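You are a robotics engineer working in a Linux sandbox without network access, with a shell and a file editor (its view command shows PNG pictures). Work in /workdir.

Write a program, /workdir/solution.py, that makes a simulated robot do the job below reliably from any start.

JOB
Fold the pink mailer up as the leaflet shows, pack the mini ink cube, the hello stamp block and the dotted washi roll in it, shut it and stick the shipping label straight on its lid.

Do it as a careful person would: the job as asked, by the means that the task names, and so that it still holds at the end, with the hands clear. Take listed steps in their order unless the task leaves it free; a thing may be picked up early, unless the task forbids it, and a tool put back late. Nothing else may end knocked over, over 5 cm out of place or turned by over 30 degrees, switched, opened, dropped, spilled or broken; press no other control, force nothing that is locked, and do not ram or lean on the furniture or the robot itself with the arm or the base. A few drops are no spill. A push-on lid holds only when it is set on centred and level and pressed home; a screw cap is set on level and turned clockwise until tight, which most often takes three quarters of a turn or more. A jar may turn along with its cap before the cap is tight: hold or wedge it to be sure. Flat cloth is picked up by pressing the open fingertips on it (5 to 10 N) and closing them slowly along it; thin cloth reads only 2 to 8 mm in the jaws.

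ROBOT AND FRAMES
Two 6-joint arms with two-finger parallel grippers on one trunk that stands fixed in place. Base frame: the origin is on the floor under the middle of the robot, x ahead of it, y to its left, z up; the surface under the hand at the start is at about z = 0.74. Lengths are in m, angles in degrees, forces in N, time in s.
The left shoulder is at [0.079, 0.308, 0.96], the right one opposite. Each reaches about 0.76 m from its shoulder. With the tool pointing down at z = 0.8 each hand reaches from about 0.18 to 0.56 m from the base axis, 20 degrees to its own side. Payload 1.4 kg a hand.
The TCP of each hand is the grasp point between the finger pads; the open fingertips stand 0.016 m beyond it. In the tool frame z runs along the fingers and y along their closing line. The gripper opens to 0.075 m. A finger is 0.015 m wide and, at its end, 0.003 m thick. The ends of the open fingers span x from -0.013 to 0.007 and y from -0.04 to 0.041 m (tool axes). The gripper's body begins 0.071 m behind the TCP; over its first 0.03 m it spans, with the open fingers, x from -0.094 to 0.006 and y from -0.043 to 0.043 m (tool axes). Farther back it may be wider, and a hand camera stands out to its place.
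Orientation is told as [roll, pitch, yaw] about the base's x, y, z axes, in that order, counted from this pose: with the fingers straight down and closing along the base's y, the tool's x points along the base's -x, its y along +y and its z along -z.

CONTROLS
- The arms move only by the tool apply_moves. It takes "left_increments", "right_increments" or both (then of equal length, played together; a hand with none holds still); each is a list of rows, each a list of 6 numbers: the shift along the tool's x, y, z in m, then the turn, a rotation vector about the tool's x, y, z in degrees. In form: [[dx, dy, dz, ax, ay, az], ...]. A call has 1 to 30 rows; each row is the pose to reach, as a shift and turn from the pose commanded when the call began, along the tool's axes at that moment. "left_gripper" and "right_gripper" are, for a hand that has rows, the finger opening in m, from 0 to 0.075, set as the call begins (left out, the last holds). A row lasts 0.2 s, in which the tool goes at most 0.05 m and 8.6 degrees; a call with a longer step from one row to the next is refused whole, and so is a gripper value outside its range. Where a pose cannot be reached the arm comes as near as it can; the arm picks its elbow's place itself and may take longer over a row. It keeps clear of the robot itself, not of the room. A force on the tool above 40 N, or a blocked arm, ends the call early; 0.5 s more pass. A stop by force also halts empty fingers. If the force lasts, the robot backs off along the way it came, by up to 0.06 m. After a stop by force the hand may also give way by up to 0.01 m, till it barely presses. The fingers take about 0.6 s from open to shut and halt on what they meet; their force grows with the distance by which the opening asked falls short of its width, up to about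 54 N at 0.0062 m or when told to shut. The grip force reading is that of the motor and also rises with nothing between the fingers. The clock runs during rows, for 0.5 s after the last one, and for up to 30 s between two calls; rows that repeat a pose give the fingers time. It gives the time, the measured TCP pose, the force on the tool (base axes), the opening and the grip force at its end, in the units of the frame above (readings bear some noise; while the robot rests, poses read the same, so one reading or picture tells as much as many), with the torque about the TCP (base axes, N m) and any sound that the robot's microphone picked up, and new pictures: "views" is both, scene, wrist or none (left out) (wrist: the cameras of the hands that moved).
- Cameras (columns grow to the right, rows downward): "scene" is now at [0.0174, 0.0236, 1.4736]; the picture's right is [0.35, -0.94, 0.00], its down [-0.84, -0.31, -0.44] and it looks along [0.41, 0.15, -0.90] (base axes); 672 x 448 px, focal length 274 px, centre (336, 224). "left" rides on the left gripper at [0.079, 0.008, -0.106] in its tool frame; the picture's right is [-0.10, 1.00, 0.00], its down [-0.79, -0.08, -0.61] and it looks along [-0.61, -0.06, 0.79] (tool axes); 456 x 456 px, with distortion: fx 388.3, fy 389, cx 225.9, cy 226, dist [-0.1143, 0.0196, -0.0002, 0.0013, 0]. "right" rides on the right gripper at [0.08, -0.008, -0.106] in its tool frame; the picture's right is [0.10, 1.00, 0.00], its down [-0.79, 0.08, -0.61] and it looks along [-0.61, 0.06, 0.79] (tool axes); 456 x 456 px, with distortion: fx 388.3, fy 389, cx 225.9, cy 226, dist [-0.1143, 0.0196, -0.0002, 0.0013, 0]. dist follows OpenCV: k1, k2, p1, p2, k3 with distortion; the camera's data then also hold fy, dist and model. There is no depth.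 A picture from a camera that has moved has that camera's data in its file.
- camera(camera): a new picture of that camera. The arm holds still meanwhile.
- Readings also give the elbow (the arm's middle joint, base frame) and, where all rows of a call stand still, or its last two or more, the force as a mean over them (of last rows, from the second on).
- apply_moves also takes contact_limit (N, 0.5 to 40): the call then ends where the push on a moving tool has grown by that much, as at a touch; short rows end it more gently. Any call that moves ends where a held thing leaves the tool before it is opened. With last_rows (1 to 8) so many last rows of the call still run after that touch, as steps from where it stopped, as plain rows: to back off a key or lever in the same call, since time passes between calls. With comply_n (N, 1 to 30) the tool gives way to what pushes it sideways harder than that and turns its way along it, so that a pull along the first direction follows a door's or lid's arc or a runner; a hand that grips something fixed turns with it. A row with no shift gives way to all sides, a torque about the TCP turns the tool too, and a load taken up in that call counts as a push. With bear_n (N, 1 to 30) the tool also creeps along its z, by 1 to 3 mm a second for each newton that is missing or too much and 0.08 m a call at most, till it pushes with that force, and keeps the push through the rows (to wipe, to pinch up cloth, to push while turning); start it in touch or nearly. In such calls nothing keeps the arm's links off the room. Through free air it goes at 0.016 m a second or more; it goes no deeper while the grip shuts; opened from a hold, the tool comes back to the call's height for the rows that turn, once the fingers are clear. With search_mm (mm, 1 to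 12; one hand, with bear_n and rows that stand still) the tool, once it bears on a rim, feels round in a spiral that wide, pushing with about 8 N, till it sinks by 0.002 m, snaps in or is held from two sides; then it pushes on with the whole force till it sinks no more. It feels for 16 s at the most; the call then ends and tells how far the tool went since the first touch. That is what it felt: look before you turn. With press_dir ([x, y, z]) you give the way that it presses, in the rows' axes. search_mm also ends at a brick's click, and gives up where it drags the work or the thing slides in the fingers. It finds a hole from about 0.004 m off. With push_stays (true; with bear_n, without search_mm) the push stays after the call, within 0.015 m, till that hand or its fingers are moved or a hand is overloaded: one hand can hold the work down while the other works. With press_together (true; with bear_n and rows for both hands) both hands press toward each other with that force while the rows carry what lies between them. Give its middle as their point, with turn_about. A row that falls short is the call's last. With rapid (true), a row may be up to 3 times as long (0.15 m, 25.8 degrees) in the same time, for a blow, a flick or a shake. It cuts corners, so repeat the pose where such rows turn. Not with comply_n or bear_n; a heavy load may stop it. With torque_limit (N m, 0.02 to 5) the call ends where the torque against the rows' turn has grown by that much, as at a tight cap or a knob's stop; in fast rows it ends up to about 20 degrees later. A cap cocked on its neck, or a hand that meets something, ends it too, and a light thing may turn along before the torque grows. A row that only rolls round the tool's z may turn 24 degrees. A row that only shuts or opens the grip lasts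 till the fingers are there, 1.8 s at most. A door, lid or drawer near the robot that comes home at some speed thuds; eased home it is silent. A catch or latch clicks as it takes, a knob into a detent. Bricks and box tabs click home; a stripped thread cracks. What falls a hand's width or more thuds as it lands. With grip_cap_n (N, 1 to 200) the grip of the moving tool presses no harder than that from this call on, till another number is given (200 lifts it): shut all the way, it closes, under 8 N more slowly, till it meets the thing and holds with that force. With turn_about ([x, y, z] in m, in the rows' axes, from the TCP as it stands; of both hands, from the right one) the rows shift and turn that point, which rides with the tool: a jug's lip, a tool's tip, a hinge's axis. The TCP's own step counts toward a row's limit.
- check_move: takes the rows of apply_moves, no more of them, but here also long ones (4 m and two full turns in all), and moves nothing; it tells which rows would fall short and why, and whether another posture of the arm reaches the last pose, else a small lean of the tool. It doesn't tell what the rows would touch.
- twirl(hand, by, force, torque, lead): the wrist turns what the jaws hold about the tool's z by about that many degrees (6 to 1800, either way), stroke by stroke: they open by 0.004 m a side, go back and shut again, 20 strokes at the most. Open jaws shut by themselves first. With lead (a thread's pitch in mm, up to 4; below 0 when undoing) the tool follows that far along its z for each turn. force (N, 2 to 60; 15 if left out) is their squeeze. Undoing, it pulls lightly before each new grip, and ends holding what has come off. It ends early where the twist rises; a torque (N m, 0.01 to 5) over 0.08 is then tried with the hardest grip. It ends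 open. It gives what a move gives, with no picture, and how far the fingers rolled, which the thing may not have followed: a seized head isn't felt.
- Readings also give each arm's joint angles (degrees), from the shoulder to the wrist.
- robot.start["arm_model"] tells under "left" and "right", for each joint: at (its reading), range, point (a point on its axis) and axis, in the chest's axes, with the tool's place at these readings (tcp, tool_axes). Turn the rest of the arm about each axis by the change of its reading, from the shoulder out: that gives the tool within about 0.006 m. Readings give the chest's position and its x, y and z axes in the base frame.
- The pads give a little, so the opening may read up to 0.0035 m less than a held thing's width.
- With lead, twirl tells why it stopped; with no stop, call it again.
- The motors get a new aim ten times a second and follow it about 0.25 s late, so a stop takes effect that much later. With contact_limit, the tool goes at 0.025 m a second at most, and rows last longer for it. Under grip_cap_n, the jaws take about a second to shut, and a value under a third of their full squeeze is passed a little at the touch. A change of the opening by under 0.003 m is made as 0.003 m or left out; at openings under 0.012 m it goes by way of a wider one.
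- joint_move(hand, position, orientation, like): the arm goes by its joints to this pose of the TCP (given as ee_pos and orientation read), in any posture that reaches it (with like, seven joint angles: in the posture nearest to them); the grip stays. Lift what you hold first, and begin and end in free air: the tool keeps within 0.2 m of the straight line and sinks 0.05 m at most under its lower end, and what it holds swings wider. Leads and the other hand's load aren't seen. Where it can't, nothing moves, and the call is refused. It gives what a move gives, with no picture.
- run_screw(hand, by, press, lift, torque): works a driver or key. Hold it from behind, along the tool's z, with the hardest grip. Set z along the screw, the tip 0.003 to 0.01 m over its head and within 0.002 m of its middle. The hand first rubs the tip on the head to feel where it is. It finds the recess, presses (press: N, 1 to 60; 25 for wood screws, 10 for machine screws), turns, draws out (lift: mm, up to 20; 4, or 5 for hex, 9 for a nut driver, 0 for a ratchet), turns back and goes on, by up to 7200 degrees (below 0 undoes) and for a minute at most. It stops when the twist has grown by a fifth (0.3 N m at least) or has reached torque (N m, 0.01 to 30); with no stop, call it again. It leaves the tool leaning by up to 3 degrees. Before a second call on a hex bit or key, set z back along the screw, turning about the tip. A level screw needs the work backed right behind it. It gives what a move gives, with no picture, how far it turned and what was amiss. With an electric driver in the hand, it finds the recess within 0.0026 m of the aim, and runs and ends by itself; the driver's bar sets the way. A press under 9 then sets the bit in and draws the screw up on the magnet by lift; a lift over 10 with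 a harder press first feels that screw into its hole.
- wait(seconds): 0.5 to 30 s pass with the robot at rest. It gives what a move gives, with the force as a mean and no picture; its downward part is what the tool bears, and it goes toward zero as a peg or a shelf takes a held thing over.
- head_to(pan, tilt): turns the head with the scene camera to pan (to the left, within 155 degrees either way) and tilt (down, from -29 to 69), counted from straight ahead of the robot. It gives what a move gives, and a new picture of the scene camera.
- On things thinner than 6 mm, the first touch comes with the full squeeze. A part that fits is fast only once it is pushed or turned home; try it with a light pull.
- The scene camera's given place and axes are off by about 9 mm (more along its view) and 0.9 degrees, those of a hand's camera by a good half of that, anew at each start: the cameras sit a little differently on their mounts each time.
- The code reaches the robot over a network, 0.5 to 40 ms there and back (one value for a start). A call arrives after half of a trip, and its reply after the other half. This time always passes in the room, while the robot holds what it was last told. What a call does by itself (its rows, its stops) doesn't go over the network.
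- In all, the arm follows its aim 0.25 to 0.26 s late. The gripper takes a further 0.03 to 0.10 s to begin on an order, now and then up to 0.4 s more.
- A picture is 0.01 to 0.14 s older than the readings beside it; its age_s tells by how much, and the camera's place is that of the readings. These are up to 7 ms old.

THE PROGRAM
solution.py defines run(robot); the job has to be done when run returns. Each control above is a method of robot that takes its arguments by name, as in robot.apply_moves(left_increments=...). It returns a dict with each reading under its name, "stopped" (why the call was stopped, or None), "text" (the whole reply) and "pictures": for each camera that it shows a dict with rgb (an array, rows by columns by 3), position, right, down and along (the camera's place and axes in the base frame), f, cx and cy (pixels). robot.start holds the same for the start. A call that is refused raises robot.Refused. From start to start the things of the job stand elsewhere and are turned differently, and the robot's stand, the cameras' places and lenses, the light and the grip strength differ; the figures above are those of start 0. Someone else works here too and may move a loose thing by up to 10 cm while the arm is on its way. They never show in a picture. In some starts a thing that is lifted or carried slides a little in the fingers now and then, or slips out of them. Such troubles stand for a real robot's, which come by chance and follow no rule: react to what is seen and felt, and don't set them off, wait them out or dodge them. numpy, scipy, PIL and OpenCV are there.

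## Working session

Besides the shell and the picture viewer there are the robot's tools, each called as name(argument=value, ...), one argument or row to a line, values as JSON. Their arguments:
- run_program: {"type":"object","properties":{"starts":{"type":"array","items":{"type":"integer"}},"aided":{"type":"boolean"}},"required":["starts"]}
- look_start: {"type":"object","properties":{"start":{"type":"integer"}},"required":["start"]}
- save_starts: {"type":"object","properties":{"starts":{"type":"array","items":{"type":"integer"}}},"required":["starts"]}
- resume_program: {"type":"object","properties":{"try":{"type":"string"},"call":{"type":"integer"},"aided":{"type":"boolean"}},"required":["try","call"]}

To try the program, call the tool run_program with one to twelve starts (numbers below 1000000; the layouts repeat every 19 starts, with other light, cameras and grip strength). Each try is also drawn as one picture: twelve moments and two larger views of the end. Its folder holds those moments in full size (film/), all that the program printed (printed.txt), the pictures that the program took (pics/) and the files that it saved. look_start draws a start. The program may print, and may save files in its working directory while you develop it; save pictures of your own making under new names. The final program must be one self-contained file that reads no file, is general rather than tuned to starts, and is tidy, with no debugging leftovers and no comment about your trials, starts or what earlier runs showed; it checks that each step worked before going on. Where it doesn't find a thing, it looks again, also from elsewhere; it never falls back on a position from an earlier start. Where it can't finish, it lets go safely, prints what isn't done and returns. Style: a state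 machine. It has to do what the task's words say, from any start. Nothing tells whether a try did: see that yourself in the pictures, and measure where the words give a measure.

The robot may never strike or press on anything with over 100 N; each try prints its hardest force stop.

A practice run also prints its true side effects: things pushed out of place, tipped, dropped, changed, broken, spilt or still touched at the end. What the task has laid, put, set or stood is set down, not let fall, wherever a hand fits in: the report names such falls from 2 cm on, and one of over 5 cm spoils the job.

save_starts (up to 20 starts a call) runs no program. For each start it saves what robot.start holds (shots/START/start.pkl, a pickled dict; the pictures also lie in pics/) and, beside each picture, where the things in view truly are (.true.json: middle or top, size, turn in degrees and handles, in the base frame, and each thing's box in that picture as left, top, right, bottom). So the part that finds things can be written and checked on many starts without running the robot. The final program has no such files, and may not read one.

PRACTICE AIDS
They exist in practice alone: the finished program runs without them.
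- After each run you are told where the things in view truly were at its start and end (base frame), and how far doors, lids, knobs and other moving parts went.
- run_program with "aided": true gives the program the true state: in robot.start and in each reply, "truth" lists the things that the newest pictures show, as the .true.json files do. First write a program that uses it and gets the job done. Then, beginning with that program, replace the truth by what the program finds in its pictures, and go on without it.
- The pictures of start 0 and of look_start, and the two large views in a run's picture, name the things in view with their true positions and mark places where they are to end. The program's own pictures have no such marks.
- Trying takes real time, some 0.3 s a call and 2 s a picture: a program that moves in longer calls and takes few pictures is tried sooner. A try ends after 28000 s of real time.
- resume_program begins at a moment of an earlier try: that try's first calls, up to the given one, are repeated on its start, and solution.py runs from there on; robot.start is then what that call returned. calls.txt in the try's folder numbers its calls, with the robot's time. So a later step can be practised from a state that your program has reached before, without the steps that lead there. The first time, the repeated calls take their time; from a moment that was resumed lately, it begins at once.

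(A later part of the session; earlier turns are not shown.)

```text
truly, at the end (base frame, m): shipping label middle [0.361, 0.07, 0.803], turned -89.0 degrees; label feeder middle [0.442, -0.225, 0.786], turned -89.0 degrees; pink mailer left wall top middle [0.357, 0.17, 0.804], turned to 88.2 degrees (shut 90.0, open 0.0); pink mailer left inner wall middle [0.357, 0.166, 0.778], turned to 91.0 degrees (shut 90.0, open 0.0); pink mailer lid middle [0.359, 0.09, 0.801], turned to 91.5 degrees (shut 90.0, open 0.0); pink mailer front wall middle [0.306, 0.089, 0.777], turned to 89.3 degrees (shut 90.0, open 0.0); pink mailer tuck flap middle [0.31, 0.089, 0.776], turned to 88.0 degrees (shut 90.0, open 0.0); pink mailer right wall top middle [0.36, 0.009, 0.804], turned to 86.5 degrees (shut 90.0, open 0.0); pink mailer right outer wall middle [0.36, 0.006, 0.777], turned to 89.5 degrees (shut 90.0, open 0.0); pink mailer back wall middle [0.409, 0.09, 0.777], turned to 91.2 degrees (shut 90.0, open 0.0); pink mailer right inner wall middle [0.36, 0.013, 0.778], turned to 92.7 degrees (shut 90.0, open 0.0); green project mat middle [0.374, 0.089, 0.744], turned -89.0 degrees
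truly, parts that move: pink mailer right front ear turns from 90 (shut) to 0 (open) degrees: -0 at the start, -0 to 155 on the way, 89.5 at the end; pink mailer right outer wall turns from 90 (shut) to 0 (open) degrees: 0 at the start, 0 to 90.5 on the way, 89.5 at the end; pink mailer right wall top turns from 90 (shut) to 0 (open) degrees: -0 at the start, -0.2 to 99.4 on the way, 86.5 at the end; pink mailer left inner wall turns from 90 (shut) to 0 (open) degrees: -0 at the start, -0 to 110.2 on the way, 91 at the end; pink mailer right inner wall turns from 90 (shut) to 0 (open) degrees: -0 at the start, -0 to 110.5 on the way, 92.7 at the end; pink mailer front wall turns from 90 (shut) to 0 (open) degrees: 0 at the start, 0 to 91.4 on the way, 89.3 at the end; pink mailer left wall top turns from 90 (shut) to 0 (open) degrees: -0 at the start, -0 to 99.4 on the way, 88.2 at the end; pink mailer left front ear turns from 90 (shut) to 0 (open) degrees: -0 at the start, -0 to 153.8 on the way, 89.4 at the end
The mailer is folded, packed, shut and labelled.

start 260: the program ran to its end; ended at 1085 s after 749 calls; force stops 0; side effects: none; picture: runs/130_start260/film.png
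truly, at the start (base frame, m): pink mailer middle [0.279, 0.04, 0.75], turned -86.0 degrees; mini ink cube middle [0.271, 0.296, 0.758], turned -9.0 degrees; pink mailer inside top [0.283, 0.04, 0.752], turned -86.0 degrees; hello stamp block middle [0.264, 0.374, 0.758], turned 89.0 degrees; dotted washi roll middle [0.369, 0.25, 0.757], turned 78.0 degrees; shipping label middle [0.337, -0.306, 0.824], turned -90.0 degrees; pink mailer right outer wall middle [0.288, -0.07, 0.75], turned to 0.0 degrees (shut 90.0, open 0.0); pink mailer left inner wall middle [0.266, 0.208, 0.75], turned to -0.0 degrees (shut 90.0, open 0.0); green project mat middle [0.322, 0.009, 0.744], turned -90.0 degrees; pink mailer front wall middle [0.202, 0.034, 0.75], turned to 0.0 degrees (shut 90.0, open 0.0); pink mailer right front ear middle [0.211, -0.068, 0.75], turned to -0.0 degrees (shut 90.0, open 0.0); pink mailer left wall top middle [0.268, 0.179, 0.75], turned to -0.0 degrees (shut 90.0, open 0.0); pink mailer back wall middle [0.357, 0.046, 0.75], turned to -0.0 degrees (shut 90.0, open 0.0); pink mailer right wall top middle [0.29, -0.099, 0.75], turned to -0.0 degrees (shut 90.0, open 0.0); pink mailer right back ear middle [0.363, -0.056, 0.75], turned to 0.0 degrees (shut 90.0, open 0.0); pink mailer left outer wall middle [0.27, 0.15, 0.75], turned to 0.0 degrees (shut 90.0, open 0.0)
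truly, at the end (base frame, m): shipping label middle [0.365, -0.005, 0.803], turned -90.0 degrees; label feeder middle [0.383, -0.306, 0.786], turned -90.0 degrees; pink mailer left wall top middle [0.366, 0.098, 0.803], turned to 93.6 degrees (shut 90.0, open 0.0); pink mailer left outer wall middle [0.366, 0.101, 0.777], turned to 89.5 degrees (shut 90.0, open 0.0); pink mailer left inner wall middle [0.366, 0.094, 0.777], turned to 85.6 degrees (shut 90.0, open 0.0); pink mailer right wall top middle [0.367, -0.063, 0.804], turned to 85.5 degrees (shut 90.0, open 0.0); pink mailer right outer wall middle [0.367, -0.066, 0.777], turned to 89.5 degrees (shut 90.0, open 0.0); pink mailer right inner wall middle [0.367, -0.059, 0.778], turned to 93.7 degrees (shut 90.0, open 0.0)
truly, parts that move: pink mailer right outer wall turns from 90 (shut) to 0 (open) degrees: 0 at the start, 0 to 90.5 on the way, 89.5 at the end; pink mailer left inner wall turns from 90 (shut) to 0 (open) degrees: -0 at the start, -0 to 110.2 on the way, 85.6 at the end; pink mailer front wall turns from 90 (shut) to 0 (open) degrees: 0 at the start, 0 to 91.3 on the way, 89.3 at the end; pink mailer right front ear turns from 90 (shut) to 0 (open) degrees: -0 at the start, -0 to 155.1 on the way, 89.4 at the end; pink mailer left wall top turns from 90 (shut) to 0 (open) degrees: -0 at the start, -0 to 99.1 on the way, 93.6 at the end; pink mailer back wall turns from 90 (shut) to 0 (open) degrees: -0 at the start, -0 to 146.8 on the way, 91.2 at the end; pink mailer right wall top turns from 90 (shut) to 0 (open) degrees: -0 at the start, -0.2 to 98.9 on the way, 85.5 at the end; pink mailer right back ear turns from 90 (shut) to 0 (open) degrees: 0 at the start, -9.7 to 155.4 on the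 way, 89.5 at the end
The mailer is folded, packed, shut and labelled.

start 266: the program ran to its end; ended at 1023 s after 720 calls; force stops 0; side effects: none; picture: runs/130_start266/film.png
truly, at the start (base frame, m): pink mailer middle [0.348, 0.098, 0.75], turned -86.0 degrees; mini ink cube middle [0.437, 0.487, 0.758], turned -99.0 degrees; pink mailer inside top [0.352, 0.098, 0.752], turned -86.0 degrees; hello stamp block middle [0.502, 0.32, 0.758], turned 161.0 degrees; dotted washi roll middle [0.361, 0.406, 0.757], turned 118.0 degrees; shipping label middle [0.397, -0.196, 0.824], turned -90.0 degrees; pink mailer right front ear middle [0.279, -0.01, 0.75], turned to -0.0 degrees (shut 90.0, open 0.0); pink mailer right outer wall middle [0.356, -0.012, 0.75], turned to 0.0 degrees (shut 90.0, open 0.0); pink mailer front wall middle [0.271, 0.092, 0.75], turned to 0.0 degrees (shut 90.0, open 0.0); pink mailer right wall top middle [0.359, -0.041, 0.75], turned to -0.0 degrees (shut 90.0, open 0.0); pink mailer right inner wall middle [0.361, -0.07, 0.75], turned to -0.0 degrees (shut 90.0, open 0.0); pink mailer left inner wall middle [0.336, 0.266, 0.75], turned to -0.0 degrees (shut 90.0, open 0.0); pink mailer right back ear middle [0.432, 0.002, 0.75], turned to 0.0 degrees (shut 90.0, open 0.0); pink mailer left wall top middle [0.338, 0.237, 0.75], turned to -0.0 degrees (shut 90.0, open 0.0); green project mat middle [0.382, 0.119, 0.744], turned -90.0 degrees; pink mailer back wall middle [0.426, 0.104, 0.75], turned to -0.0 degrees (shut 90.0, open 0.0)
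truly, at the end (base frame, m): shipping label middle [0.369, 0.105, 0.803], turned -96.0 degrees; label feeder middle [0.442, -0.196, 0.786], turned -90.0 degrees; pink mailer left wall top middle [0.374, 0.204, 0.804], turned to 87.9 degrees (shut 90.0, open 0.0); pink mailer left inner wall middle [0.374, 0.2, 0.778], turned to 91.4 degrees (shut 90.0, open 0.0); pink mailer front wall middle [0.314, 0.13, 0.777], turned to 89.2 degrees (shut 90.0, open 0.0); pink mailer tuck flap middle [0.317, 0.13, 0.776], turned to 88.1 degrees (shut 90.0, open 0.0); pink mailer lid middle [0.366, 0.124, 0.801], turned to 91.4 degrees (shut 90.0, open 0.0); pink mailer back wall middle [0.416, 0.118, 0.777], turned to 91.3 degrees (shut 90.0, open 0.0); green project mat middle [0.383, 0.12, 0.744], turned -90.0 degrees; pink mailer right wall top middle [0.356, 0.044, 0.804], turned to 86.9 degrees (shut 90.0, open 0.0); pink mailer right outer wall middle [0.356, 0.041, 0.777], turned to 89.5 degrees (shut 90.0, open 0.0); pink mailer right inner wall middle [0.357, 0.048, 0.778], turned to 92.3 degrees (shut 90.0, open 0.0); pink mailer right lid wing middle [0.358, 0.053, 0.782], turned to 92.8 degrees (shut 90.0, open 0.0)
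truly, parts that move: pink mailer right front ear turns from 90 (shut) to 0 (open) degrees: -0 at the start, -0 to 152 on the way, 89.4 at the end; pink mailer right outer wall turns from 90 (shut) to 0 (open) degrees: 0 at the start, 0 to 90.5 on the way, 89.5 at the end; pink mailer front wall turns from 90 (shut) to 0 (open) degrees: 0 at the start, 0 to 91.3 on the way, 89.2 at the end; pink mailer right wall top turns from 90 (shut) to 0 (open) degrees: -0 at the start, -0.3 to 99 on the way, 86.9 at the end; pink mailer right inner wall turns from 90 (shut) to 0 (open) degrees: -0 at the start, -0 to 109.8 on the way, 92.3 at the end; pink mailer left inner wall turns from 90 (shut) to 0 (open) degrees: -0 at the start, -0 to 110 on the way, 91.4 at the end; pink mailer right back ear turns from 90 (shut) to 0 (open) degrees: 0 at the start, -8 to 155.6 on the way, 90.1 at the end; pink mailer left wall top turns from 90 (shut) to 0 (open) degrees: -0 at the start, -0 to 98.5 on the way, 87.9 at the end
The mailer is folded, packed, shut and labelled.
```

```bash
cd /workdir && cat dev/ends.py; dev/py dev/ends.py 130; grep -h BAD tmp/s1.txt tmp/s2.txt | cut -c1-250; wc -l tmp/s1.txt tmp/s2.txt
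```

```text
"""ends.py RUN : per start, the best late view of the packed tray and the last view -> tmp/m.png"""
import sys,glob,cv2,numpy as np
tiles=[]
for d in sorted(glob.glob('/workdir/runs/%03d_start*'%int(sys.argv[1]))):
    fs=sorted(glob.glob(d+'/pics/*_scene.png'),key=lambda f:int(f.split('/')[-1].split('_')[0]))
    last=cv2.imread(fs[-1]); b,g,r=last.astype(float).transpose(2,0,1)
    m=cv2.blur(((r>1.25*g)&(b>0.9*g)&(r>70)).astype(np.float32),(41,41)); y,x=np.unravel_index(m.argmax(),m.shape)
    crop=lambda im:im[max(y-50,0):max(y-50,0)+90,x-40:x+65]
    def score(f):
        h,s,v=cv2.cvtColor(crop(cv2.imread(f))[25:80,12:88],cv2.COLOR_BGR2HSV).astype(float).transpose(2,0,1)
        return min(((h>115)&(h<150)&(s>50)).sum(),25)*10-(v<45).sum()/20+min(((h>10)&(h<25)&(s>70)).sum(),60)*3
    f=max(fs[-34:],key=score)
    t=np.hstack([cv2.resize(crop(im),None,fx=2.5,fy=2.5,interpolation=cv2.INTER_CUBIC) for im in (cv2.imread(f),last)])
    cv2.putText(t,d.split('start')[1],(4,18),0,.6,(0,255,255),2); tiles.append(t)
while len(tiles)%3: tiles.append(tiles[0]*0)
cv2.imwrite('/workdir/tmp/m.png',np.vstack([np.hstack(tiles[i:i+3]) for i in range(0,len(tiles),3)]))
   38 tmp/s1.txt
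   38 tmp/s2.txt
   76 total
```

View /workdir/tmp/m.png

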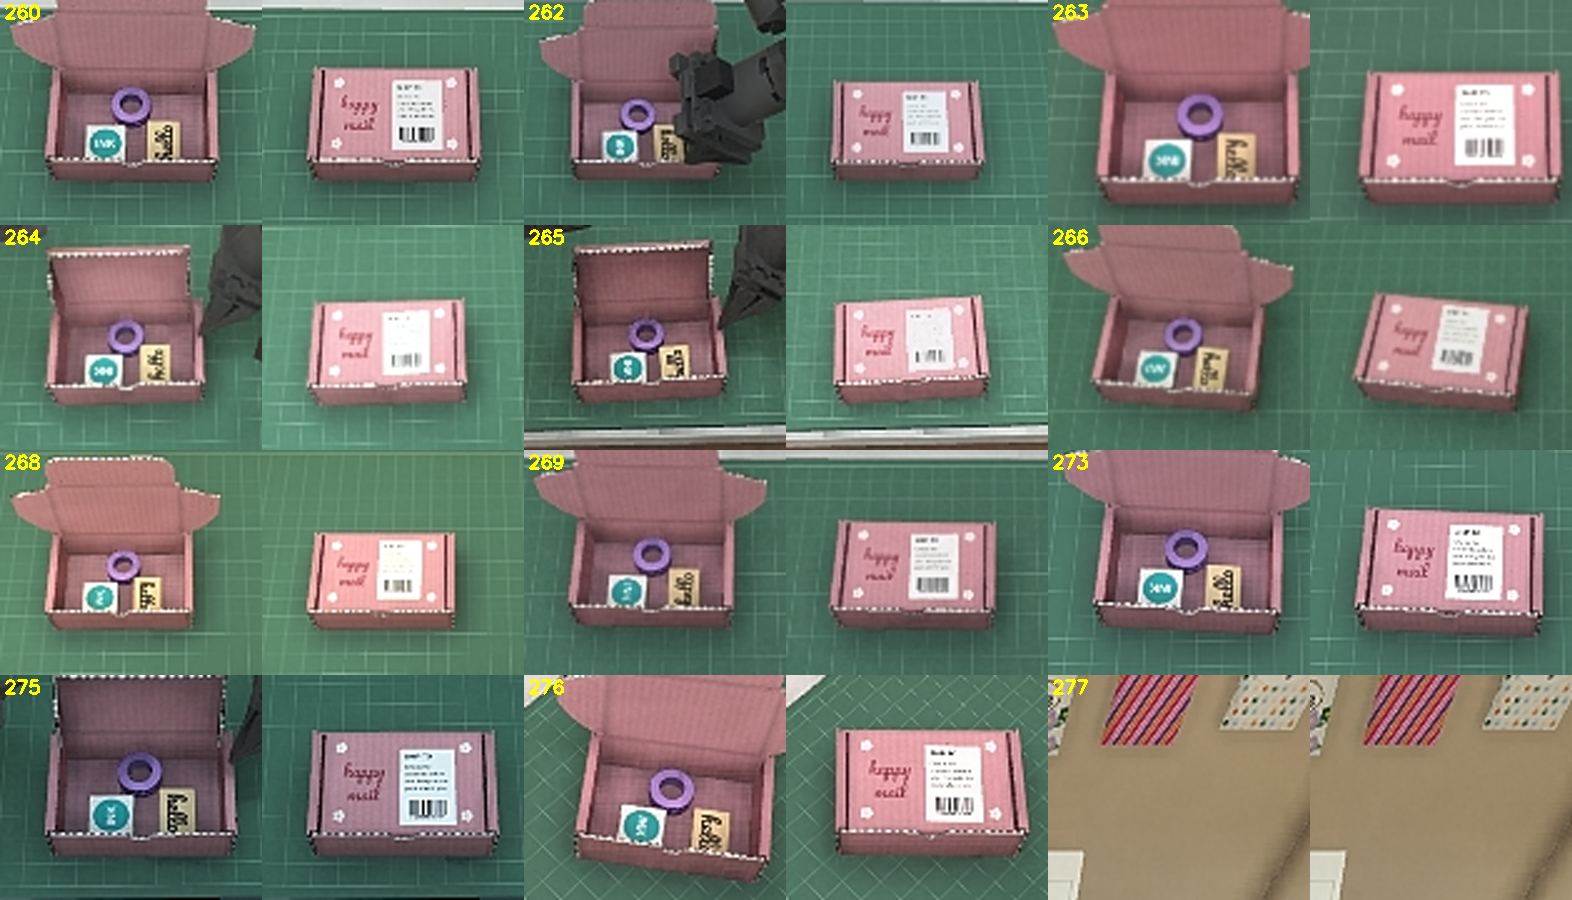

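```bash
cd /workdir && python3 - <<'E'
s=open('dev/ends.py').read()
s=s.replace("; y,x=np.unravel_index","; m[:,:250]=m[:,420:]=m[:120]=m[300:]=0; y,x=np.unravel_index").replace("(b>0.9*g)","(b>0.8*g)")
s=s.replace("glob.glob('/workdir/runs/%03d_start*'%int(sys.argv[1]))","glob.glob('/workdir/runs/%03d_start%s'%(int(sys.argv[1]),(sys.argv[2:]+['*'])[0]))")
open('dev/ends.py','w').write(s)
E
dev/py dev/ends.py 130 277
```

```text
(no output)
```

View /workdir/tmp/m.png

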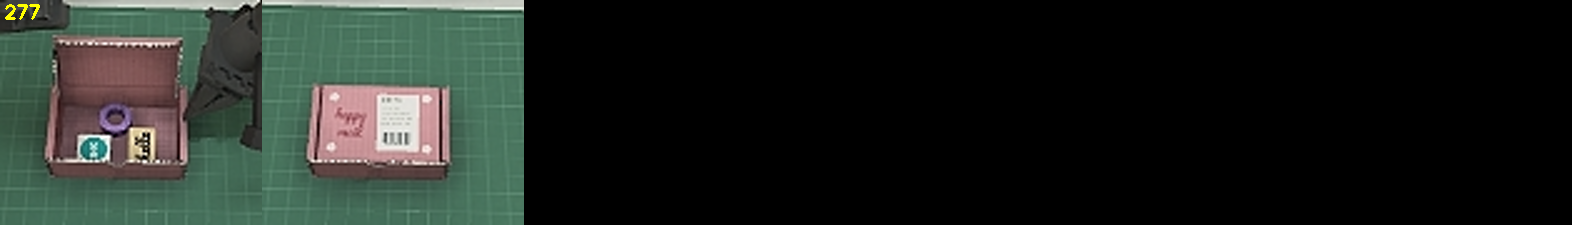

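```bash
cd /workdir && ls runs/130_start263 | head; head -c 600 runs/130_start263/calls.txt; echo; grep -n -i "stop\|force" runs/130_start263/calls.txt | cut -c1-260 | head; cat runs/130_start265/printed.txt; dev/py - <<'E'
import sys; sys.path.insert(0,'dev')
from lay import LAY
from lib import *
import builtins
for s,L in LAY.items():
    mat=lying(*L['green project mat']) if 'green project mat' in L else lying(*L['shipping label'])@frame((-17,315,0))
    builtins.print(s,plan_of(mat).round().astype(int),*[plan_of(inverse(mat)@lying(*L[k])).round().astype(int) for k in ('pink mailer','shipping label','mini ink cube','hello stamp block','dotted washi roll')])
E
```

```text
calls.txt
film
film.png
pics
printed.txt
solution.py
1 1.1 s head_to
2 1.1 s camera
3 2.7 s joint_move
4 3.4 s joint_move
5 7.3 s apply_moves
6 7.3 s camera
7 15.5 s apply_moves
8 16.7 s apply_moves
9 21.3 s apply_moves
10 21.3 s camera
11 25.2 s apply_moves
12 25.2 s camera
13 27.6 s apply_moves
14 27.6 s camera
15 31.2 s apply_moves
16 31.2 s camera
17 33.9 s apply_moves
18 33.9 s camera
19 38.2 s apply_moves
20 38.2 s camera
21 41.0 s apply_moves
22 41.1 s camera
23 43.7 s apply_moves
24 43.7 s camera
25 47.0 s apply_moves
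26 47.0 s camera
27 50.8 s apply_moves
28 50.8 s camera
29 56.2 s apply_moves
30 61.3 s apply_moves
31 61.3 s camera
32 6
square_up: the right hand cannot reach [400.  47.   9.]
square_up: the right hand cannot reach [379.  61.   9.]
The mailer is folded, packed, shut and labelled.
0 [382 119   0] [-34 -21   4] [  15 -315    0] [ 55 368  -9] [ 120  201 -109] [ -21  287 -152]
1 [427   2   1] [-75   0   0] [  13 -315    0] [ 148  199 -171] [ 92 269 170] [ -25  384 -134]
2 [374  89   1] [-33 -45  -4] [  17 -315    0] [130 293  73] [169 106 -39] [ -89  244 -143]
3 [319  59   1] [-75   0   0] [  14 -315    0] [135 343 -47] [ 30 354  77] [162 263  41]
4 [370 103   0] [-75   0   0] [  15 -315    0] [ 42 376 122] [ 24 263 179] [156 274 -35]
5 [361 -30   0] [-74  -1   0] [  17 -315    0] [135 163  50] [-91 370 143] [ -57  250 -132]
6 [374  24   1] [   3   10 -116] [  17 -314    0] [ 50 360 -51] [-104  360  161] [166 153  79]
7 [332  19  -1] [-76  -1   0] [  17 -315    0] [ 162  226 -178] [ 12 211  89] [149 103  17]
8 [366 -16   0] [-73   0   0] [  17 -315    0] [ 41 332 -80] [-32 314 -46] [150 178 -88]
9 [469   3   1] [-75   0   0] [  15 -315    0] [-165  192   82] [ 144  211 -157] [-26 293 -57]
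10 [ 249 -266  -45] [-30  37   3] [  17 -315    0] [-144  311  -10] [   8  357 -156] [160 246  56]
11 [375   6  -2] [-53 -89  -5] [  17 -315    0] [-179  191   58] [ 40 183 175] [-85 292 100]
12 [417 118  -1] [-56  27 -13] [  17 -315    0] [-170  215  -30] [  78  352 -148] [100 167  55]
13 [322   9   0] [-43  31   4] [  15 -315    0] [-51 287  81] [-58 365 179] [ 47 241 168]
14 [468 -54  -1] [  8  69 -58] [  14 -315    0] [-150  200   37] [  18  264 -173] [-74 343   1]
15 [374 -60  -1] [  50    9 -148] [  14 -315    0] [-181  269  136] [-84 239 -71] [ 42 233  81]
16 [421  34  -2] [  15   20 -114] [  18 -315    0] [-177  188  133] [  11  372 -167] [ 94 233  18]
17 [367  84   0] [-11 -37  52] [  18 -315    0] [-151  279  139] [ -8 338 139] [108 258 -93]
18 [519  20   0] [-49  -6 -10] [  18 -315    0] [-41 241 -83] [ 80 221  51] [-178  312 -143]
```

```bash
cd /workdir/dev && cat > /tmp/t.py <<'E'
import sys,os; sys.path.insert(0,'/workdir/dev')
import dry as D, lib, builtins
from lib import *
os.environ['UNTIL']='square_up'
job=D.dry(18); room=job.room; tr=job.tracker
def feel(room,hand,hook):
    builtins.print(hand,hook.args); raise Trouble('x')
lib.feel_into_slot=feel
for plan in [plan_of(tr.box),(395,104,0),(385,112,0)]:
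  for back in (0,33):
    tr.put_box(*plan,1,1); tr.expect('back',back); goal=work_place(room,tr.angles); builtins.print(plan,back,plan_of(goal))
    try: drag(room,goal)
    except Trouble as t: pass
for name,slot in (('right',-1),('left',1)):
  for tilt,cs in itertools.product((0,9,18),(180,0)):
    builtins.print(name,tilt,cs,[(round(r[1]),r[0].round().astype(int).tolist()) for r in (room.body.joints_for(name,lying(*p)@in_slot(slot,cs,tilt)) for p in ((470,14,-10),(390,104,0),(385,120,0)))])
E
./py /tmp/t.py; grep -n "^JOINT_RANGE" ../src/*.py
```

```text
18 tan[589 356 0 ] purple[409 380 120 ] teal[ 489 356 -180 ] |  3s
[470.  14. -10.] 0 [390. 104.   0.]
left (1, 180, 0)
[470.  14. -10.] 33 [398.  28.   0.]
left (1, 180, 0)
(395, 104, 0) 0 [395. 104.   0.]
left (1, 180, 0)
(395, 104, 0) 33 [398.  28.   0.]
left (1, 180, 0)
(385, 112, 0) 0 [390. 104.   0.]
left (1, 180, 0)
(385, 112, 0) 33 [398.  28.   0.]
left (1, 180, 0)
right 0 180 [(32, [29, 64, 56, 56, 85, 39]), (32, [42, 64, 56, 56, 85, 42]), (27, [44, 66, 51, 58, 85, 44])]
right 0 0 [(3, [37, 49, 84, 41, 85, -115]), (3, [51, 50, 83, 41, 85, -115]), (3, [52, 52, 80, 43, 85, -115])]
right 9 180 [(4, [27, 79, 27, 77, 79, 36]), (5, [40, 78, 29, 76, 79, 39]), (-1, [42, 86, 14, 83, 79, 41])]
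right 9 0 [(3, [40, 45, 94, 29, 92, -115]), (3, [53, 46, 92, 30, 93, -115]), (3, [55, 48, 89, 32, 93, -115])]
right 18 180 [(0, [25, 86, 14, 85, 74, 33]), (0, [39, 86, 15, 84, 74, 36]), (0, [40, 84, 18, 80, 73, 38])]
right 18 0 [(3, [42, 43, 102, 18, 100, -115]), (3, [56, 44, 100, 20, 101, -115]), (3, [58, 46, 96, 22, 101, -115])]
left 0 180 [(18, [26, 70, 44, 64, 84, 16]), (51, [19, 41, 100, 37, 84, 19]), (52, [17, 40, 103, 36, 84, 17])]
left 0 0 [(-42, [29, 48, 87, 43, 84, -160]), (-37, [24, 28, 124, 26, 84, -155]), (-40, [22, 26, 127, 25, 84, -158])]
left 9 180 [(0, [26, 84, 16, 82, 81, 14]), (37, [18, 49, 87, 51, 81, 17]), (38, [16, 48, 90, 50, 81, 15])]
left 9 0 [(-40, [31, 43, 100, 27, 87, -158]), (-34, [27, 24, 134, 12, 88, -152]), (-37, [25, 23, 136, 11, 88, -155])]
left 18 180 [(0, [25, 84, 16, 82, 79, 12]), (23, [17, 58, 73, 65, 79, 15]), (25, [15, 57, 77, 63, 79, 13])]
left 18 0 [(-39, [33, 39, 111, 11, 91, -157]), (-32, [30, 23, 142, -4, 93, -150]), (-34, [27, 21, 145, -5, 93, -152])]
../src/10_geometry.py:150:JOINT_RANGE = np.array([[-148, 173], [-88, 118], [2, 175], [-88, 88], [2, 178], [-118, 118]], float)
```

```bash
cd /workdir && dev/py - <<'E'
import sys; sys.path.insert(0,'dev'); from ed import *
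sub("""    reached, hand, hook = 1, None, None
""","""    reached, ease, hand, hook = 1, np.inf, None, None
""")
sub("""            if min(body.joints_for(name, tracker.box @ hooked(y, z))[1] for y in (70, 82) for z in (1, 25)) > 4:
                clear = (room.allows(name, [stop @ hooked(z=8)], 60, points, 8) for stop in path)
                count = len(list(itertools.takewhile(bool, clear)))
                if count > reached:
                    reached, hand, hook = count, name, hooked
""","""            spare = min(14, *(body.joints_for(name, tracker.box @ hooked(y, z))[1] for y in (70, 82) for z in (1, 25)))
            clear = (spare > 4 and room.allows(name, [stop @ hooked(z=8)], 60, points, 8) for stop in path)
            count = len(list(itertools.takewhile(bool, clear)))
            if (count, spare) > (reached, ease):
                reached, ease, hand, hook = count, spare, name, hooked
""")
E
dev/py dev/build.py lib; cd dev; python3 - <<'E'
s=open('stress.py').read()
s=s.replace("    D.LAY[100]=L; t0","""    if 'rand' in sys.argv:
        mat=lying(rng.uniform(319,500),rng.uniform(-60,120),rng.uniform(-2,2)); L={'green project mat':tuple(plan_of(mat)),'shipping label':tuple(plan_of(mat@lying(16,-315,0)))}
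        while 1:
            b=lying(rng.uniform(-76,50),rng.uniform(-90,70),rng.uniform(-180,180) if rng.random()<.5 else rng.normal(0,8)); c=card_points(folded(b,{}))
            if (np.abs(c[:,:2])<np.array(MAT)+(5,0)).all() and c[:,1].min()>-240: break
        L['pink mailer']=tuple(plan_of(mat@b)); ps=[]
        for k in names:
            while 1:
                p=vec(rng.uniform(-181,170),rng.uniform(100,385),0); w=place(mat,p)
                if norm(c-p).min()>42 and all(norm(p-o)>75 for o in ps) and w[0]>195 and norm(w[:2]-(79,308))<540: break
            ps.append(p); L[k]=(w[0],w[1],rng.uniform(-180,180))
        names=names+['green project mat','pink mailer']
    D.LAY[100]=L; t0""")
s=s.replace(" or D.OUT or left"," or D.OUT")
open('stress.py','w').write(s)
E
(timeout 570 ./py stress.py 2000 100 rand > ../tmp/s1.txt 2>&1 &) ; timeout 570 ./py stress.py 3000 100 rand > ../tmp/s2.txt 2>&1; grep -c ' ok ' ../tmp/s1.txt ../tmp/s2.txt; grep -hv ' ok ' ../tmp/s1.txt ../tmp/s2.txt | cut -c1-480
```

```text
../tmp/s1.txt:94
../tmp/s2.txt:86
3033 12 meh 12 5 12s ['tan'] teal[536 313 90 ] tan[439 180 38 ] !! make_room: there is no way to put the stamp block aside |  1s [384. -48.   1.] ['!! make_room: there is no way to put the stamp block aside'] {'dotted': (469, 133, 84), 'mini i': (539, 286, -151), 'hello ': (453, 288, 128), 'green ': (499, -58, -1), 'pink m': (499, -98, 53)}
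3044 4 BAD 1 0 3s ['purple', 'teal', 'tan'] !! square_up: no hand can take the mailer along |  0s [515.  50. 162.] ['!! square_up: no hand can take the mailer along'] {'dotted': (574, 299, 100), 'mini i': (329, 284, -161), 'hello ': (459, 301, 81), 'green ': (475, -6, 0), 'pink m': (515, 50, 162)}
```

```bash
cd /workdir && pkill -f stress.py; dev/py - <<'E'
import sys; sys.path.insert(0,'dev'); from ed import *
sub("itertools.product((0, 9, 18), (180, 0), (SIDE[name], -SIDE[name]))","itertools.product((0, 9, 18, -14), (180, 0), (SIDE[name], -SIDE[name]))")
sub("z + 6 * sin(tilt)), camera_side","z + 6 * sin(abs(tilt))), camera_side")
E
dev/py dev/build.py lib; cd dev; ./py stress.py 3044 1 rand | cut -c1-400; python3 - <<'E'
s=open('stress.py').read()
s=s.replace("    if 'rand' in sys.argv:","""    if 'mail' in sys.argv:
        mat=lying(*L['green project mat']) if 'green project mat' in L else lying(*L['shipping label'])@frame((-17,315,0))
        for _ in range(200):
            p=np.array(L['pink mailer'])+(*rng.uniform(40,100)*polar(rng.uniform(0,360)),rng.uniform(-20,20)); c=card_points(folded(lying(*p),{})); m=place(inverse(mat),c)
            if (np.abs(m[:,:2])<np.array(MAT)+(15,0)).all() and m[:,1].min()>-250 and all(norm(c[:,:2]-L[k][:2]).min()>33 for k in names): L['pink mailer']=tuple(p); break
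        names=['pink mailer']
    if 'rand' in sys.argv:""")
open('stress.py','w').write(s)
E
(timeout 540 ./py stress.py 4000 76 mail > ../tmp/s1.txt 2>&1 &) ; LAYS=18,14,9,16,15,10,12 timeout 540 ./py stress.py 5000 70 mail > ../tmp/s2.txt 2>&1; grep -c ' ok ' ../tmp/s1.txt ../tmp/s2.txt; grep -hv ' ok ' ../tmp/s1.txt ../tmp/s2.txt | cut -c1-400
```

```text
3044 4 ok 1 4 6s
../tmp/s1.txt:62
../tmp/s2.txt:65
4019 10 BAD 5 9 30s [] purple[ 240 -516 -75 ] tan[ 443 -107 71 ] teal[ 172 -499 -90 ] tan[ 142 -587 -45 ] drag[334 -96 -9 ] | square_up/park> r-room 3 11s [356. -90. -10.] [] {'pink m': (197, -237, -61)}
4038 10 BAD 9 0 17s ['teal'] purple[ 268 -489 -60 ] tan[ 217 -539 -90 ] teal[ 329 -43 -144 ] !! make_room: there is no way to put the ink cube aside |  9s [332. -83. -54.] ['!! make_room: there is no way to put the ink cube aside', '!! square_up: no hand can take the mailer along'] {'pink m': (224, -241, -54)}
5045 10 meh 9 4 19s ['teal'] purple[ 257 -503 -75 ] tan[ 214 -545 -90 ] teal[ 329 -46 -143 ] !! make_room: there is no way to put the ink cube aside | make_room/put_aside r-plate 12 10s [364. -95.  -8.] ['!! make_room: there is no way to put the ink cube aside', '!! square_up: no hand can take the mailer along'] {'pink m': (204, -248, -52)}
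5066 10 BAD 4 0 7s ['purple', 'teal', 'tan'] purple[ 409 -360 -75 ] tan[ 263 -502 45 ] teal[ 178 -502 -90 ] !! square_up: no hand can take the mailer along |  5s [ 155. -231.  -51.] ['!! square_up: no hand can take the mailer along'] {'pink m': (154, -230, -50)}
```

```bash
cd /workdir/dev && pkill -f stress.py; cat > /tmp/t.py <<'E'
import sys,os,io,contextlib; sys.path.insert(0,'/workdir/dev')
import dry as D, lib, builtins
from lib import *
os.environ['UNTIL']='raise_lid'
old=lib.feel_into_slot; H=[]
def feel(room,hand,hook): H.append((hand[0],*hook.args)); return old(room,hand,hook)
lib.feel_into_slot=feel
for lay in range(19):
    H.clear()
    with contextlib.redirect_stdout(io.StringIO()): job=D.dry(lay)
    H.append('|'); job.history.append('raise_lid'); job.tracker.expect('back',33); job.state='square_up'; job.step()
    builtins.print(lay,*H,plan_of(job.tracker.box).round())
E
./py /tmp/t.py; sed -n 1,40p build.py | cut -c1-200; grep -n "exp" harness.py | head
```

```text
0 ('l', 1, 180, 0) | [354. 116.   0.]
1 | [352.   1.   1.]
2 ('l', 1, 180, 0) | ('l', 1, 180, 0) [358.  84.   0.]
3 ('l', 1, 180, 9) | ('l', 1, 180, 0) ('l', 1, 180, 0) [354.  68.   0.]
4 ('l', 1, 180, 0) | ('l', 1, 180, 0) [358. 100.   0.]
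5 ('r', -1, 180, 0) | ('r', -1, 180, 0) [358. -20.   0.]
6 ('l', 1, 180, 0) | ('l', 1, 180, 0) [358.  32.   0.]
7 ('l', 1, 180, 0) | ('l', 1, 180, 0) ('l', 1, 180, 0) [358.  28.  -0.]
8 ('r', -1, 180, 0) | ('r', -1, 180, 0) [358.  -8.   0.]
9 ('l', 1, 180, 0) | [358.  12.   0.]
10 ('r', 1, 180, 0) | ('r', -1, 180, 0) [366. -88.  -9.]
11 ('l', 1, 180, 0) | ('l', 1, 180, 0) [358.  16.  -0.]
12 ('l', 1, 180, 0) | [358. 116.  -0.]
13 ('l', 1, 180, 0) | ('l', 1, 180, 0) ('l', 1, 180, 0) [358.  20.   0.]
14 ('l', -1, 180, -14) | [358.   8.  -0.]
15 ('l', -1, 180, 0) | ('r', -1, 180, 0) [358. -52.  -0.]
16 ('l', -1, 180, 0) | [358.  44.  -0.]
17 ('l', 1, 180, 0) | ('l', 1, 180, 0) [358.  80.   0.]
18 ('l', 1, 180, -14) | ('l', 1, 180, 0) [398.  28.   0.]
#!/usr/bin/env python3
"""build.py final | lib | dev [until=a,b] [fail=N] [from=RUN:CALL] [exp=FILE]"""
import sys,glob,base64,zlib
src=''.join(open(f).read() for f in sorted(glob.glob('/workdir/src/*.py'))); o=dict(a.split('=') for a in sys.argv[2:])
if sys.argv[1]!='final':
    src+=open('/workdir/dev/harness.py').read()
    open('/workdir/dev/lib.py','w').write(src)
    if sys.argv[1]=='lib': sys.exit()
    ck=None
    if 'from' in o:
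        r,c=o['from'].split(':'); ck=base64.b85encode(zlib.compress(open(glob.glob(f'/workdir/runs/{int(r.split(".")[0]):03d}_{"start"+r.split(".")[1] if "." in r else "*"}/c{int(c):04d}.pkl')[0],'rb'
    src+='\nRESUME=%r\nUNTIL=%r\nMAXFAIL=%s\n'%(ck,o.get('until','').split(','),o.get('fail',99))+(open(o['exp']).read() if 'exp' in o else '')
compile(src,'solution.py','exec'); open('/workdir/solution.py','w').write(src.rstrip()+'\n')
86:def where(skip=('go','move','follow','swing','by','stroke','play','send','spy_send','where','step','run','main','grip','st','spy_update','<genexpr>','<lambda>')):
```

```bash
cd /workdir && dev/py dev/build.py dev until=raise_lid
```

```text
(no output)
```

run_program(
  starts=[166,170,204,9518],
  aided=true,
)

```text
start 166: the program ran to its end; ended at 241 s after 146 calls; force stops 0; side effects: none; picture: runs/131_start166/film.png
truly, at the start (base frame, m): pink mailer middle [0.477, 0.015, 0.75], turned -149.0 degrees; mini ink cube middle [0.322, 0.148, 0.758], turned -54.0 degrees; pink mailer inside top [0.479, 0.012, 0.752], turned -149.0 degrees; hello stamp block middle [0.491, 0.21, 0.758], turned 96.0 degrees; shipping label middle [0.477, -0.369, 0.824], turned -91.0 degrees; pink mailer right inner wall middle [0.333, -0.072, 0.75], turned to -0.0 degrees (shut 90.0, open 0.0); pink mailer right wall top middle [0.357, -0.057, 0.75], turned to -0.0 degrees (shut 90.0, open 0.0); pink mailer right outer wall middle [0.383, -0.041, 0.75], turned to 0.0 degrees (shut 90.0, open 0.0); pink mailer right back ear middle [0.429, -0.103, 0.75], turned to 0.0 degrees (shut 90.0, open 0.0); pink mailer right front ear middle [0.35, 0.028, 0.75], turned to -0.0 degrees (shut 90.0, open 0.0); pink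 mailer right lid wing middle [0.479, -0.165, 0.75], turned to 0.0 degrees (shut 90.0, open 0.0); green project mat middle [0.468, -0.054, 0.744], turned -91.0 degrees; pink mailer front wall middle [0.437, 0.082, 0.75], turned to 0.0 degrees (shut 90.0, open 0.0); pink mailer back wall middle [0.518, -0.052, 0.75], turned to -0.0 degrees (shut 90.0, open 0.0); pink mailer lid middle [0.557, -0.117, 0.75], turned to -0.0 degrees (shut 90.0, open 0.0); pink mailer left front ear middle [0.525, 0.134, 0.75], turned to -0.0 degrees (shut 90.0, open 0.0)
truly, at the end (base frame, m): pink mailer middle [0.361, 0.011, 0.751], turned -89.0 degrees; mini ink cube middle [0.382, 0.305, 0.758], turned -90.0 degrees; pink mailer inside top [0.365, 0.011, 0.752], turned -89.0 degrees; hello stamp block middle [0.461, 0.267, 0.758], turned -180.0 degrees; dotted washi roll middle [0.544, 0.309, 0.757], turned -116.0 degrees; shipping label middle [0.477, -0.369, 0.824], turned -91.0 degrees; pink mailer left inner wall middle [0.358, 0.18, 0.751], turned to 0.0 degrees (shut 90.0, open 0.0); label feeder middle [0.522, -0.37, 0.786], turned -91.0 degrees; pink mailer left wall top middle [0.359, 0.151, 0.751], turned to 0.0 degrees (shut 90.0, open 0.0); pink mailer left front ear middle [0.283, 0.112, 0.751], turned to 0.0 degrees (shut 90.0, open 0.0); pink mailer left outer wall middle [0.359, 0.121, 0.751], turned to -0.0 degrees (shut 90.0, open 0.0); pink mailer right inner wall middle [0.363, -0.158, 0.752], turned to 0.0 degrees (shut 90.0, open 0.0); pink mailer left back ear middle [0.436, 0.114, 0.751], turned to 0.0 degrees (shut 90.0, open 0.0); pink mailer right wall top middle [0.362, -0.129, 0.751], turned to 0.0 degrees (shut 90.0, open 0.0); pink mailer right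 front ear middle [0.285, -0.093, 0.751], turned to 0.5 degrees (shut 90.0, open 0.0); pink mailer right outer wall middle [0.362, -0.099, 0.751], turned to 0.8 degrees (shut 90.0, open 0.0)
truly, parts that move: pink mailer right inner wall turns from 90 (shut) to 0 (open) degrees: -0 at the start, -0 to -0 on the way, 0 at the end; pink mailer right wall top turns from 90 (shut) to 0 (open) degrees: -0 at the start, -0 to -0 on the way, 0 at the end; pink mailer right outer wall turns from 90 (shut) to 0 (open) degrees: 0 at the start, 0 to 0.8 on the way, 0.8 at the end; pink mailer right back ear turns from 90 (shut) to 0 (open) degrees: 0 at the start, 0 to 0 on the way, 0 at the end; pink mailer right front ear turns from 90 (shut) to 0 (open) degrees: -0 at the start, -0 to 0.5 on the way, 0.5 at the end; pink mailer right lid wing turns from 90 (shut) to 0 (open) degrees: 0 at the start, 0 to 0 on the way, 0 at the end; pink mailer front wall turns from 90 (shut) to 0 (open) degrees: 0 at the start, 0 to 0 on the way, 0 at the end; pink mailer back wall turns from 90 (shut) to 0 (open) degrees: -0 at the start, -0 to -0 on the way, -0 at the end

start 170: the program ran to its end; ended at 229 s after 155 calls; force stops 0; side effects: none; picture: runs/131_start170/film.png
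truly, at the start (base frame, m): pink mailer middle [0.47, 0.014, 0.75], turned -100.0 degrees; mini ink cube middle [0.478, 0.261, 0.758], turned -173.0 degrees; pink mailer inside top [0.474, 0.013, 0.752], turned -100.0 degrees; hello stamp block middle [0.599, 0.241, 0.758], turned -39.0 degrees; dotted washi roll middle [0.341, 0.332, 0.757], turned 127.0 degrees; pink mailer right front ear middle [0.376, -0.073, 0.75], turned to -0.0 degrees (shut 90.0, open 0.0); pink mailer left front ear middle [0.413, 0.128, 0.75], turned to -0.0 degrees (shut 90.0, open 0.0); pink mailer front wall middle [0.394, 0.028, 0.75], turned to 0.0 degrees (shut 90.0, open 0.0); pink mailer right outer wall middle [0.45, -0.094, 0.75], turned to 0.0 degrees (shut 90.0, open 0.0); pink mailer left inner wall middle [0.501, 0.18, 0.75], turned to -0.0 degrees (shut 90.0, open 0.0); pink mailer right wall top middle [0.445, -0.124, 0.75], turned to -0.0 degrees (shut 90.0, open 0.0); pink mailer left wall top middle [0.495, 0.151, 0.75], turned to -0.0 degrees (shut 90.0, open 0.0); pink mailer right inner wall middle [0.439, -0.152, 0.75], turned to -0.0 degrees (shut 90.0, open 0.0); pink mailer left outer wall middle [0.49, 0.122, 0.75], turned to 0.0 degrees (shut 90.0, open 0.0); pink mailer right back ear middle [0.527, -0.101, 0.75], turned to 0.0 degrees (shut 90.0, open 0.0); green project mat middle [0.519, 0.02, 0.744], turned -90.0 degrees
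truly, at the end (base frame, m): pink mailer middle [0.385, 0.112, 0.75], turned -88.0 degrees; mini ink cube middle [0.476, 0.364, 0.758], turned -180.0 degrees; pink mailer inside top [0.389, 0.112, 0.752], turned -88.0 degrees; hello stamp block middle [0.598, 0.366, 0.758], turned 1.0 degrees; dotted washi roll middle [0.401, 0.388, 0.757], turned 131.0 degrees; shipping label middle [0.537, -0.295, 0.824], turned -90.0 degrees; pink mailer left inner wall middle [0.378, 0.281, 0.751], turned to 0.0 degrees (shut 90.0, open 0.0); pink mailer left wall top middle [0.379, 0.252, 0.751], turned to 0.0 degrees (shut 90.0, open 0.0); pink mailer left front ear middle [0.304, 0.211, 0.751], turned to 0.0 degrees (shut 90.0, open 0.0); pink mailer left outer wall middle [0.38, 0.222, 0.75], turned to 0.0 degrees (shut 90.0, open 0.0); pink mailer left back ear middle [0.457, 0.218, 0.751], turned to 0.0 degrees (shut 90.0, open 0.0); label feeder middle [0.582, -0.295, 0.786], turned -90.0 degrees; pink mailer front wall middle [0.307, 0.109, 0.751], turned to 0.0 degrees (shut 90.0, open 0.0); pink mailer left lid wing middle [0.536, 0.21, 0.751], turned to 0.0 degrees (shut 90.0, open 0.0); pink mailer right inner wall middle [0.392, -0.056, 0.751], turned to 0.0 degrees (shut 90.0, open 0.0); pink mailer back wall middle [0.463, 0.116, 0.75], turned to -0.0 degrees (shut 90.0, open 0.0)
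truly, parts that move: pink mailer right front ear turns from 90 (shut) to 0 (open) degrees: -0 at the start, -0 to -0 on the way, 0 at the end; pink mailer left front ear turns from 90 (shut) to 0 (open) degrees: -0 at the start, -0 to -0 on the way, 0 at the end; pink mailer front wall turns from 90 (shut) to 0 (open) degrees: 0 at the start, 0 to 0 on the way, 0 at the end; pink mailer right outer wall turns from 90 (shut) to 0 (open) degrees: 0 at the start, 0 to 0 on the way, 0 at the end; pink mailer left inner wall turns from 90 (shut) to 0 (open) degrees: -0 at the start, -0 to -0 on the way, 0 at the end; pink mailer right wall top turns from 90 (shut) to 0 (open) degrees: -0 at the start, -0 to -0 on the way, -0 at the end; pink mailer left wall top turns from 90 (shut) to 0 (open) degrees: -0 at the start, -0 to -0 on the way, 0 at the end; pink mailer right inner wall turns from 90 (shut) to 0 (open) degrees: -0 at the start, -0 to -0 on the way, 0 at the end

start 204: the program ran to its end; ended at 242 s after 150 calls; force stops 0; side effects: none; picture: runs/131_start204/film.png
truly, at the start (base frame, m): pink mailer middle [0.477, 0.015, 0.75], turned -149.0 degrees; mini ink cube middle [0.322, 0.148, 0.758], turned -54.0 degrees; pink mailer inside top [0.479, 0.012, 0.752], turned -149.0 degrees; hello stamp block middle [0.491, 0.21, 0.758], turned 96.0 degrees; dotted washi roll middle [0.544, 0.309, 0.757], turned -116.0 degrees; shipping label middle [0.477, -0.369, 0.824], turned -91.0 degrees; pink mailer right inner wall middle [0.333, -0.072, 0.75], turned to -0.0 degrees (shut 90.0, open 0.0); pink mailer right wall top middle [0.357, -0.057, 0.75], turned to -0.0 degrees (shut 90.0, open 0.0); pink mailer right outer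 wall middle [0.383, -0.041, 0.75], turned to 0.0 degrees (shut 90.0, open 0.0); pink mailer right back ear middle [0.429, -0.103, 0.75], turned to 0.0 degrees (shut 90.0, open 0.0); pink mailer right front ear middle [0.35, 0.028, 0.75], turned to -0.0 degrees (shut 90.0, open 0.0); pink mailer right lid wing middle [0.479, -0.165, 0.75], turned to 0.0 degrees (shut 90.0, open 0.0); green project mat middle [0.468, -0.054, 0.744], turned -91.0 degrees; pink mailer back wall middle [0.518, -0.052, 0.75], turned to -0.0 degrees (shut 90.0, open 0.0); pink mailer front wall middle [0.437, 0.082, 0.75], turned to 0.0 degrees (shut 90.0, open 0.0); pink mailer lid middle [0.557, -0.117, 0.75], turned to -0.0 degrees (shut 90.0, open 0.0)
truly, at the end (base frame, m): pink mailer middle [0.354, 0.007, 0.75], turned -87.0 degrees; mini ink cube middle [0.385, 0.304, 0.758], turned -90.0 degrees; pink mailer inside top [0.358, 0.007, 0.752], turned -87.0 degrees; hello stamp block middle [0.46, 0.264, 0.758], turned 180.0 degrees; dotted washi roll middle [0.544, 0.309, 0.757], turned -116.0 degrees; shipping label middle [0.477, -0.369, 0.824], turned -91.0 degrees; pink mailer left inner wall middle [0.347, 0.176, 0.751], turned to 0.0 degrees (shut 90.0, open 0.0); label feeder middle [0.522, -0.37, 0.786], turned -91.0 degrees; pink mailer left wall top middle [0.348, 0.147, 0.751], turned to 0.0 degrees (shut 90.0, open 0.0); pink mailer left front ear middle [0.273, 0.106, 0.751], turned to 0.0 degrees (shut 90.0, open 0.0); pink mailer left outer wall middle [0.349, 0.117, 0.751], turned to 0.0 degrees (shut 90.0, open 0.0); pink mailer right inner wall middle [0.362, -0.162, 0.751], turned to 0.0 degrees (shut 90.0, open 0.0); pink mailer left back ear middle [0.426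, 0.113, 0.751], turned to 0.0 degrees (shut 90.0, open 0.0); pink mailer right wall top middle [0.361, -0.133, 0.751], turned to -0.0 degrees (shut 90.0, open 0.0); pink mailer right front ear middle [0.283, -0.099, 0.751], turned to 0.1 degrees (shut 90.0, open 0.0); pink mailer right outer wall middle [0.36, -0.103, 0.751], turned to 0.0 degrees (shut 90.0, open 0.0)
truly, parts that move: pink mailer right inner wall turns from 90 (shut) to 0 (open) degrees: -0 at the start, -0 to -0 on the way, 0 at the end; pink mailer right wall top turns from 90 (shut) to 0 (open) degrees: -0 at the start, -0 to -0 on the way, -0 at the end; pink mailer right outer wall turns from 90 (shut) to 0 (open) degrees: 0 at the start, 0 to 0.2 on the way, 0 at the end; pink mailer right back ear turns from 90 (shut) to 0 (open) degrees: 0 at the start, 0 to 0 on the way, 0 at the end; pink mailer right front ear turns from 90 (shut) to 0 (open) degrees: -0 at the start, -0 to 0.1 on the way, 0.1 at the end; pink mailer right lid wing turns from 90 (shut) to 0 (open) degrees: 0 at the start, 0 to 0 on the way, 0 at the end; pink mailer back wall turns from 90 (shut) to 0 (open) degrees: -0 at the start, -0 to -0 on the way, -0 at the end; pink mailer front wall turns from 90 (shut) to 0 (open) degrees: 0 at the start, 0 to 0.1 on the way, 0.1 at the end

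start 9518: the program ran to its end; ended at 228 s after 154 calls; force stops 0; side effects: none; picture: runs/131_start9518/film.png
truly, at the start (base frame, m): pink mailer middle [0.47, 0.014, 0.75], turned -100.0 degrees; mini ink cube middle [0.478, 0.261, 0.758], turned -173.0 degrees; pink mailer inside top [0.474, 0.013, 0.752], turned -100.0 degrees; hello stamp block middle [0.599, 0.241, 0.758], turned -39.0 degrees; dotted washi roll middle [0.341, 0.332, 0.757], turned 127.0 degrees; shipping label middle [0.537, -0.295, 0.824], turned -90.0 degrees; pink mailer left front ear middle [0.413, 0.128, 0.75], turned to -0.0 degrees (shut 90.0, open 0.0); pink mailer right front ear middle [0.376, -0.073, 0.75], turned to -0.0 degrees (shut 90.0, open 0.0); pink mailer left inner wall middle [0.501, 0.18, 0.75], turned to -0.0 degrees (shut 90.0, open 0.0); pink mailer left wall top middle [0.495, 0.151, 0.75], turned to -0.0 degrees (shut 90.0, open 0.0); pink mailer left outer wall middle [0.49, 0.122, 0.75], turned to 0.0 degrees (shut 90.0, open 0.0); pink mailer front wall middle [0.394, 0.028, 0.75], turned to 0.0 degrees (shut 90.0, open 0.0); pink mailer right wall top middle [0.445, -0.124, 0.75], turned to -0.0 degrees (shut 90.0, open 0.0); pink mailer right inner wall middle [0.439, -0.152, 0.75], turned to -0.0 degrees (shut 90.0, open 0.0); pink mailer right outer wall middle [0.45, -0.094, 0.75], turned to 0.0 degrees (shut 90.0, open 0.0); pink mailer left back ear middle [0.564, 0.1, 0.75], turned to 0.0 degrees (shut 90.0, open 0.0)
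truly, at the end (base frame, m): pink mailer middle [0.383, 0.119, 0.75], turned -88.0 degrees; mini ink cube middle [0.466, 0.371, 0.758], turned -179.0 degrees; pink mailer inside top [0.387, 0.119, 0.752], turned -88.0 degrees; hello stamp block middle [0.584, 0.372, 0.758], turned 0.0 degrees; dotted washi roll middle [0.389, 0.382, 0.757], turned 121.0 degrees; shipping label middle [0.537, -0.295, 0.824], turned -90.0 degrees; pink mailer left inner wall middle [0.377, 0.287, 0.751], turned to 0.0 degrees (shut 90.0, open 0.0); pink mailer left wall top middle [0.378, 0.258, 0.75], turned to 0.0 degrees (shut 90.0, open 0.0); pink mailer left front ear middle [0.303, 0.218, 0.751], turned to 0.0 degrees (shut 90.0, open 0.0); pink mailer left outer wall middle [0.379, 0.228, 0.75], turned to 0.0 degrees (shut 90.0, open 0.0); pink mailer left back ear middle [0.456, 0.224, 0.751], turned to 0.0 degrees (shut 90.0, open 0.0); label feeder middle [0.582, -0.295, 0.786], turned -90.0 degrees; pink mailer front wall middle [0.306, 0.116, 0.751], turned to 0.0 degrees (shut 90.0, open 0.0); pink mailer left lid wing middle [0.535, 0.216, 0.751], turned to 0.0 degrees (shut 90.0, open 0.0); pink mailer back wall middle [0.461, 0.122, 0.75], turned to -0.0 degrees (shut 90.0, open 0.0)
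truly, parts that move: pink mailer left front ear turns from 90 (shut) to 0 (open) degrees: -0 at the start, -0 to -0 on the way, 0 at the end; pink mailer right front ear turns from 90 (shut) to 0 (open) degrees: -0 at the start, -0 to -0 on the way, 0 at the end; pink mailer left inner wall turns from 90 (shut) to 0 (open) degrees: -0 at the start, -0 to -0 on the way, 0 at the end; pink mailer left wall top turns from 90 (shut) to 0 (open) degrees: -0 at the start, -0 to -0 on the way, 0 at the end; pink mailer left outer wall turns from 90 (shut) to 0 (open) degrees: 0 at the start, 0 to 0 on the way, 0 at the end; pink mailer front wall turns from 90 (shut) to 0 (open) degrees: 0 at the start, 0 to 0 on the way, 0 at the end; pink mailer right wall top turns from 90 (shut) to 0 (open) degrees: -0 at the start, -0 to -0 on the way, -0 at the end; pink mailer right inner wall turns from 90 (shut) to 0 (open) degrees: -0 at the start, -0 to -0 on the way, -0 at the end
```

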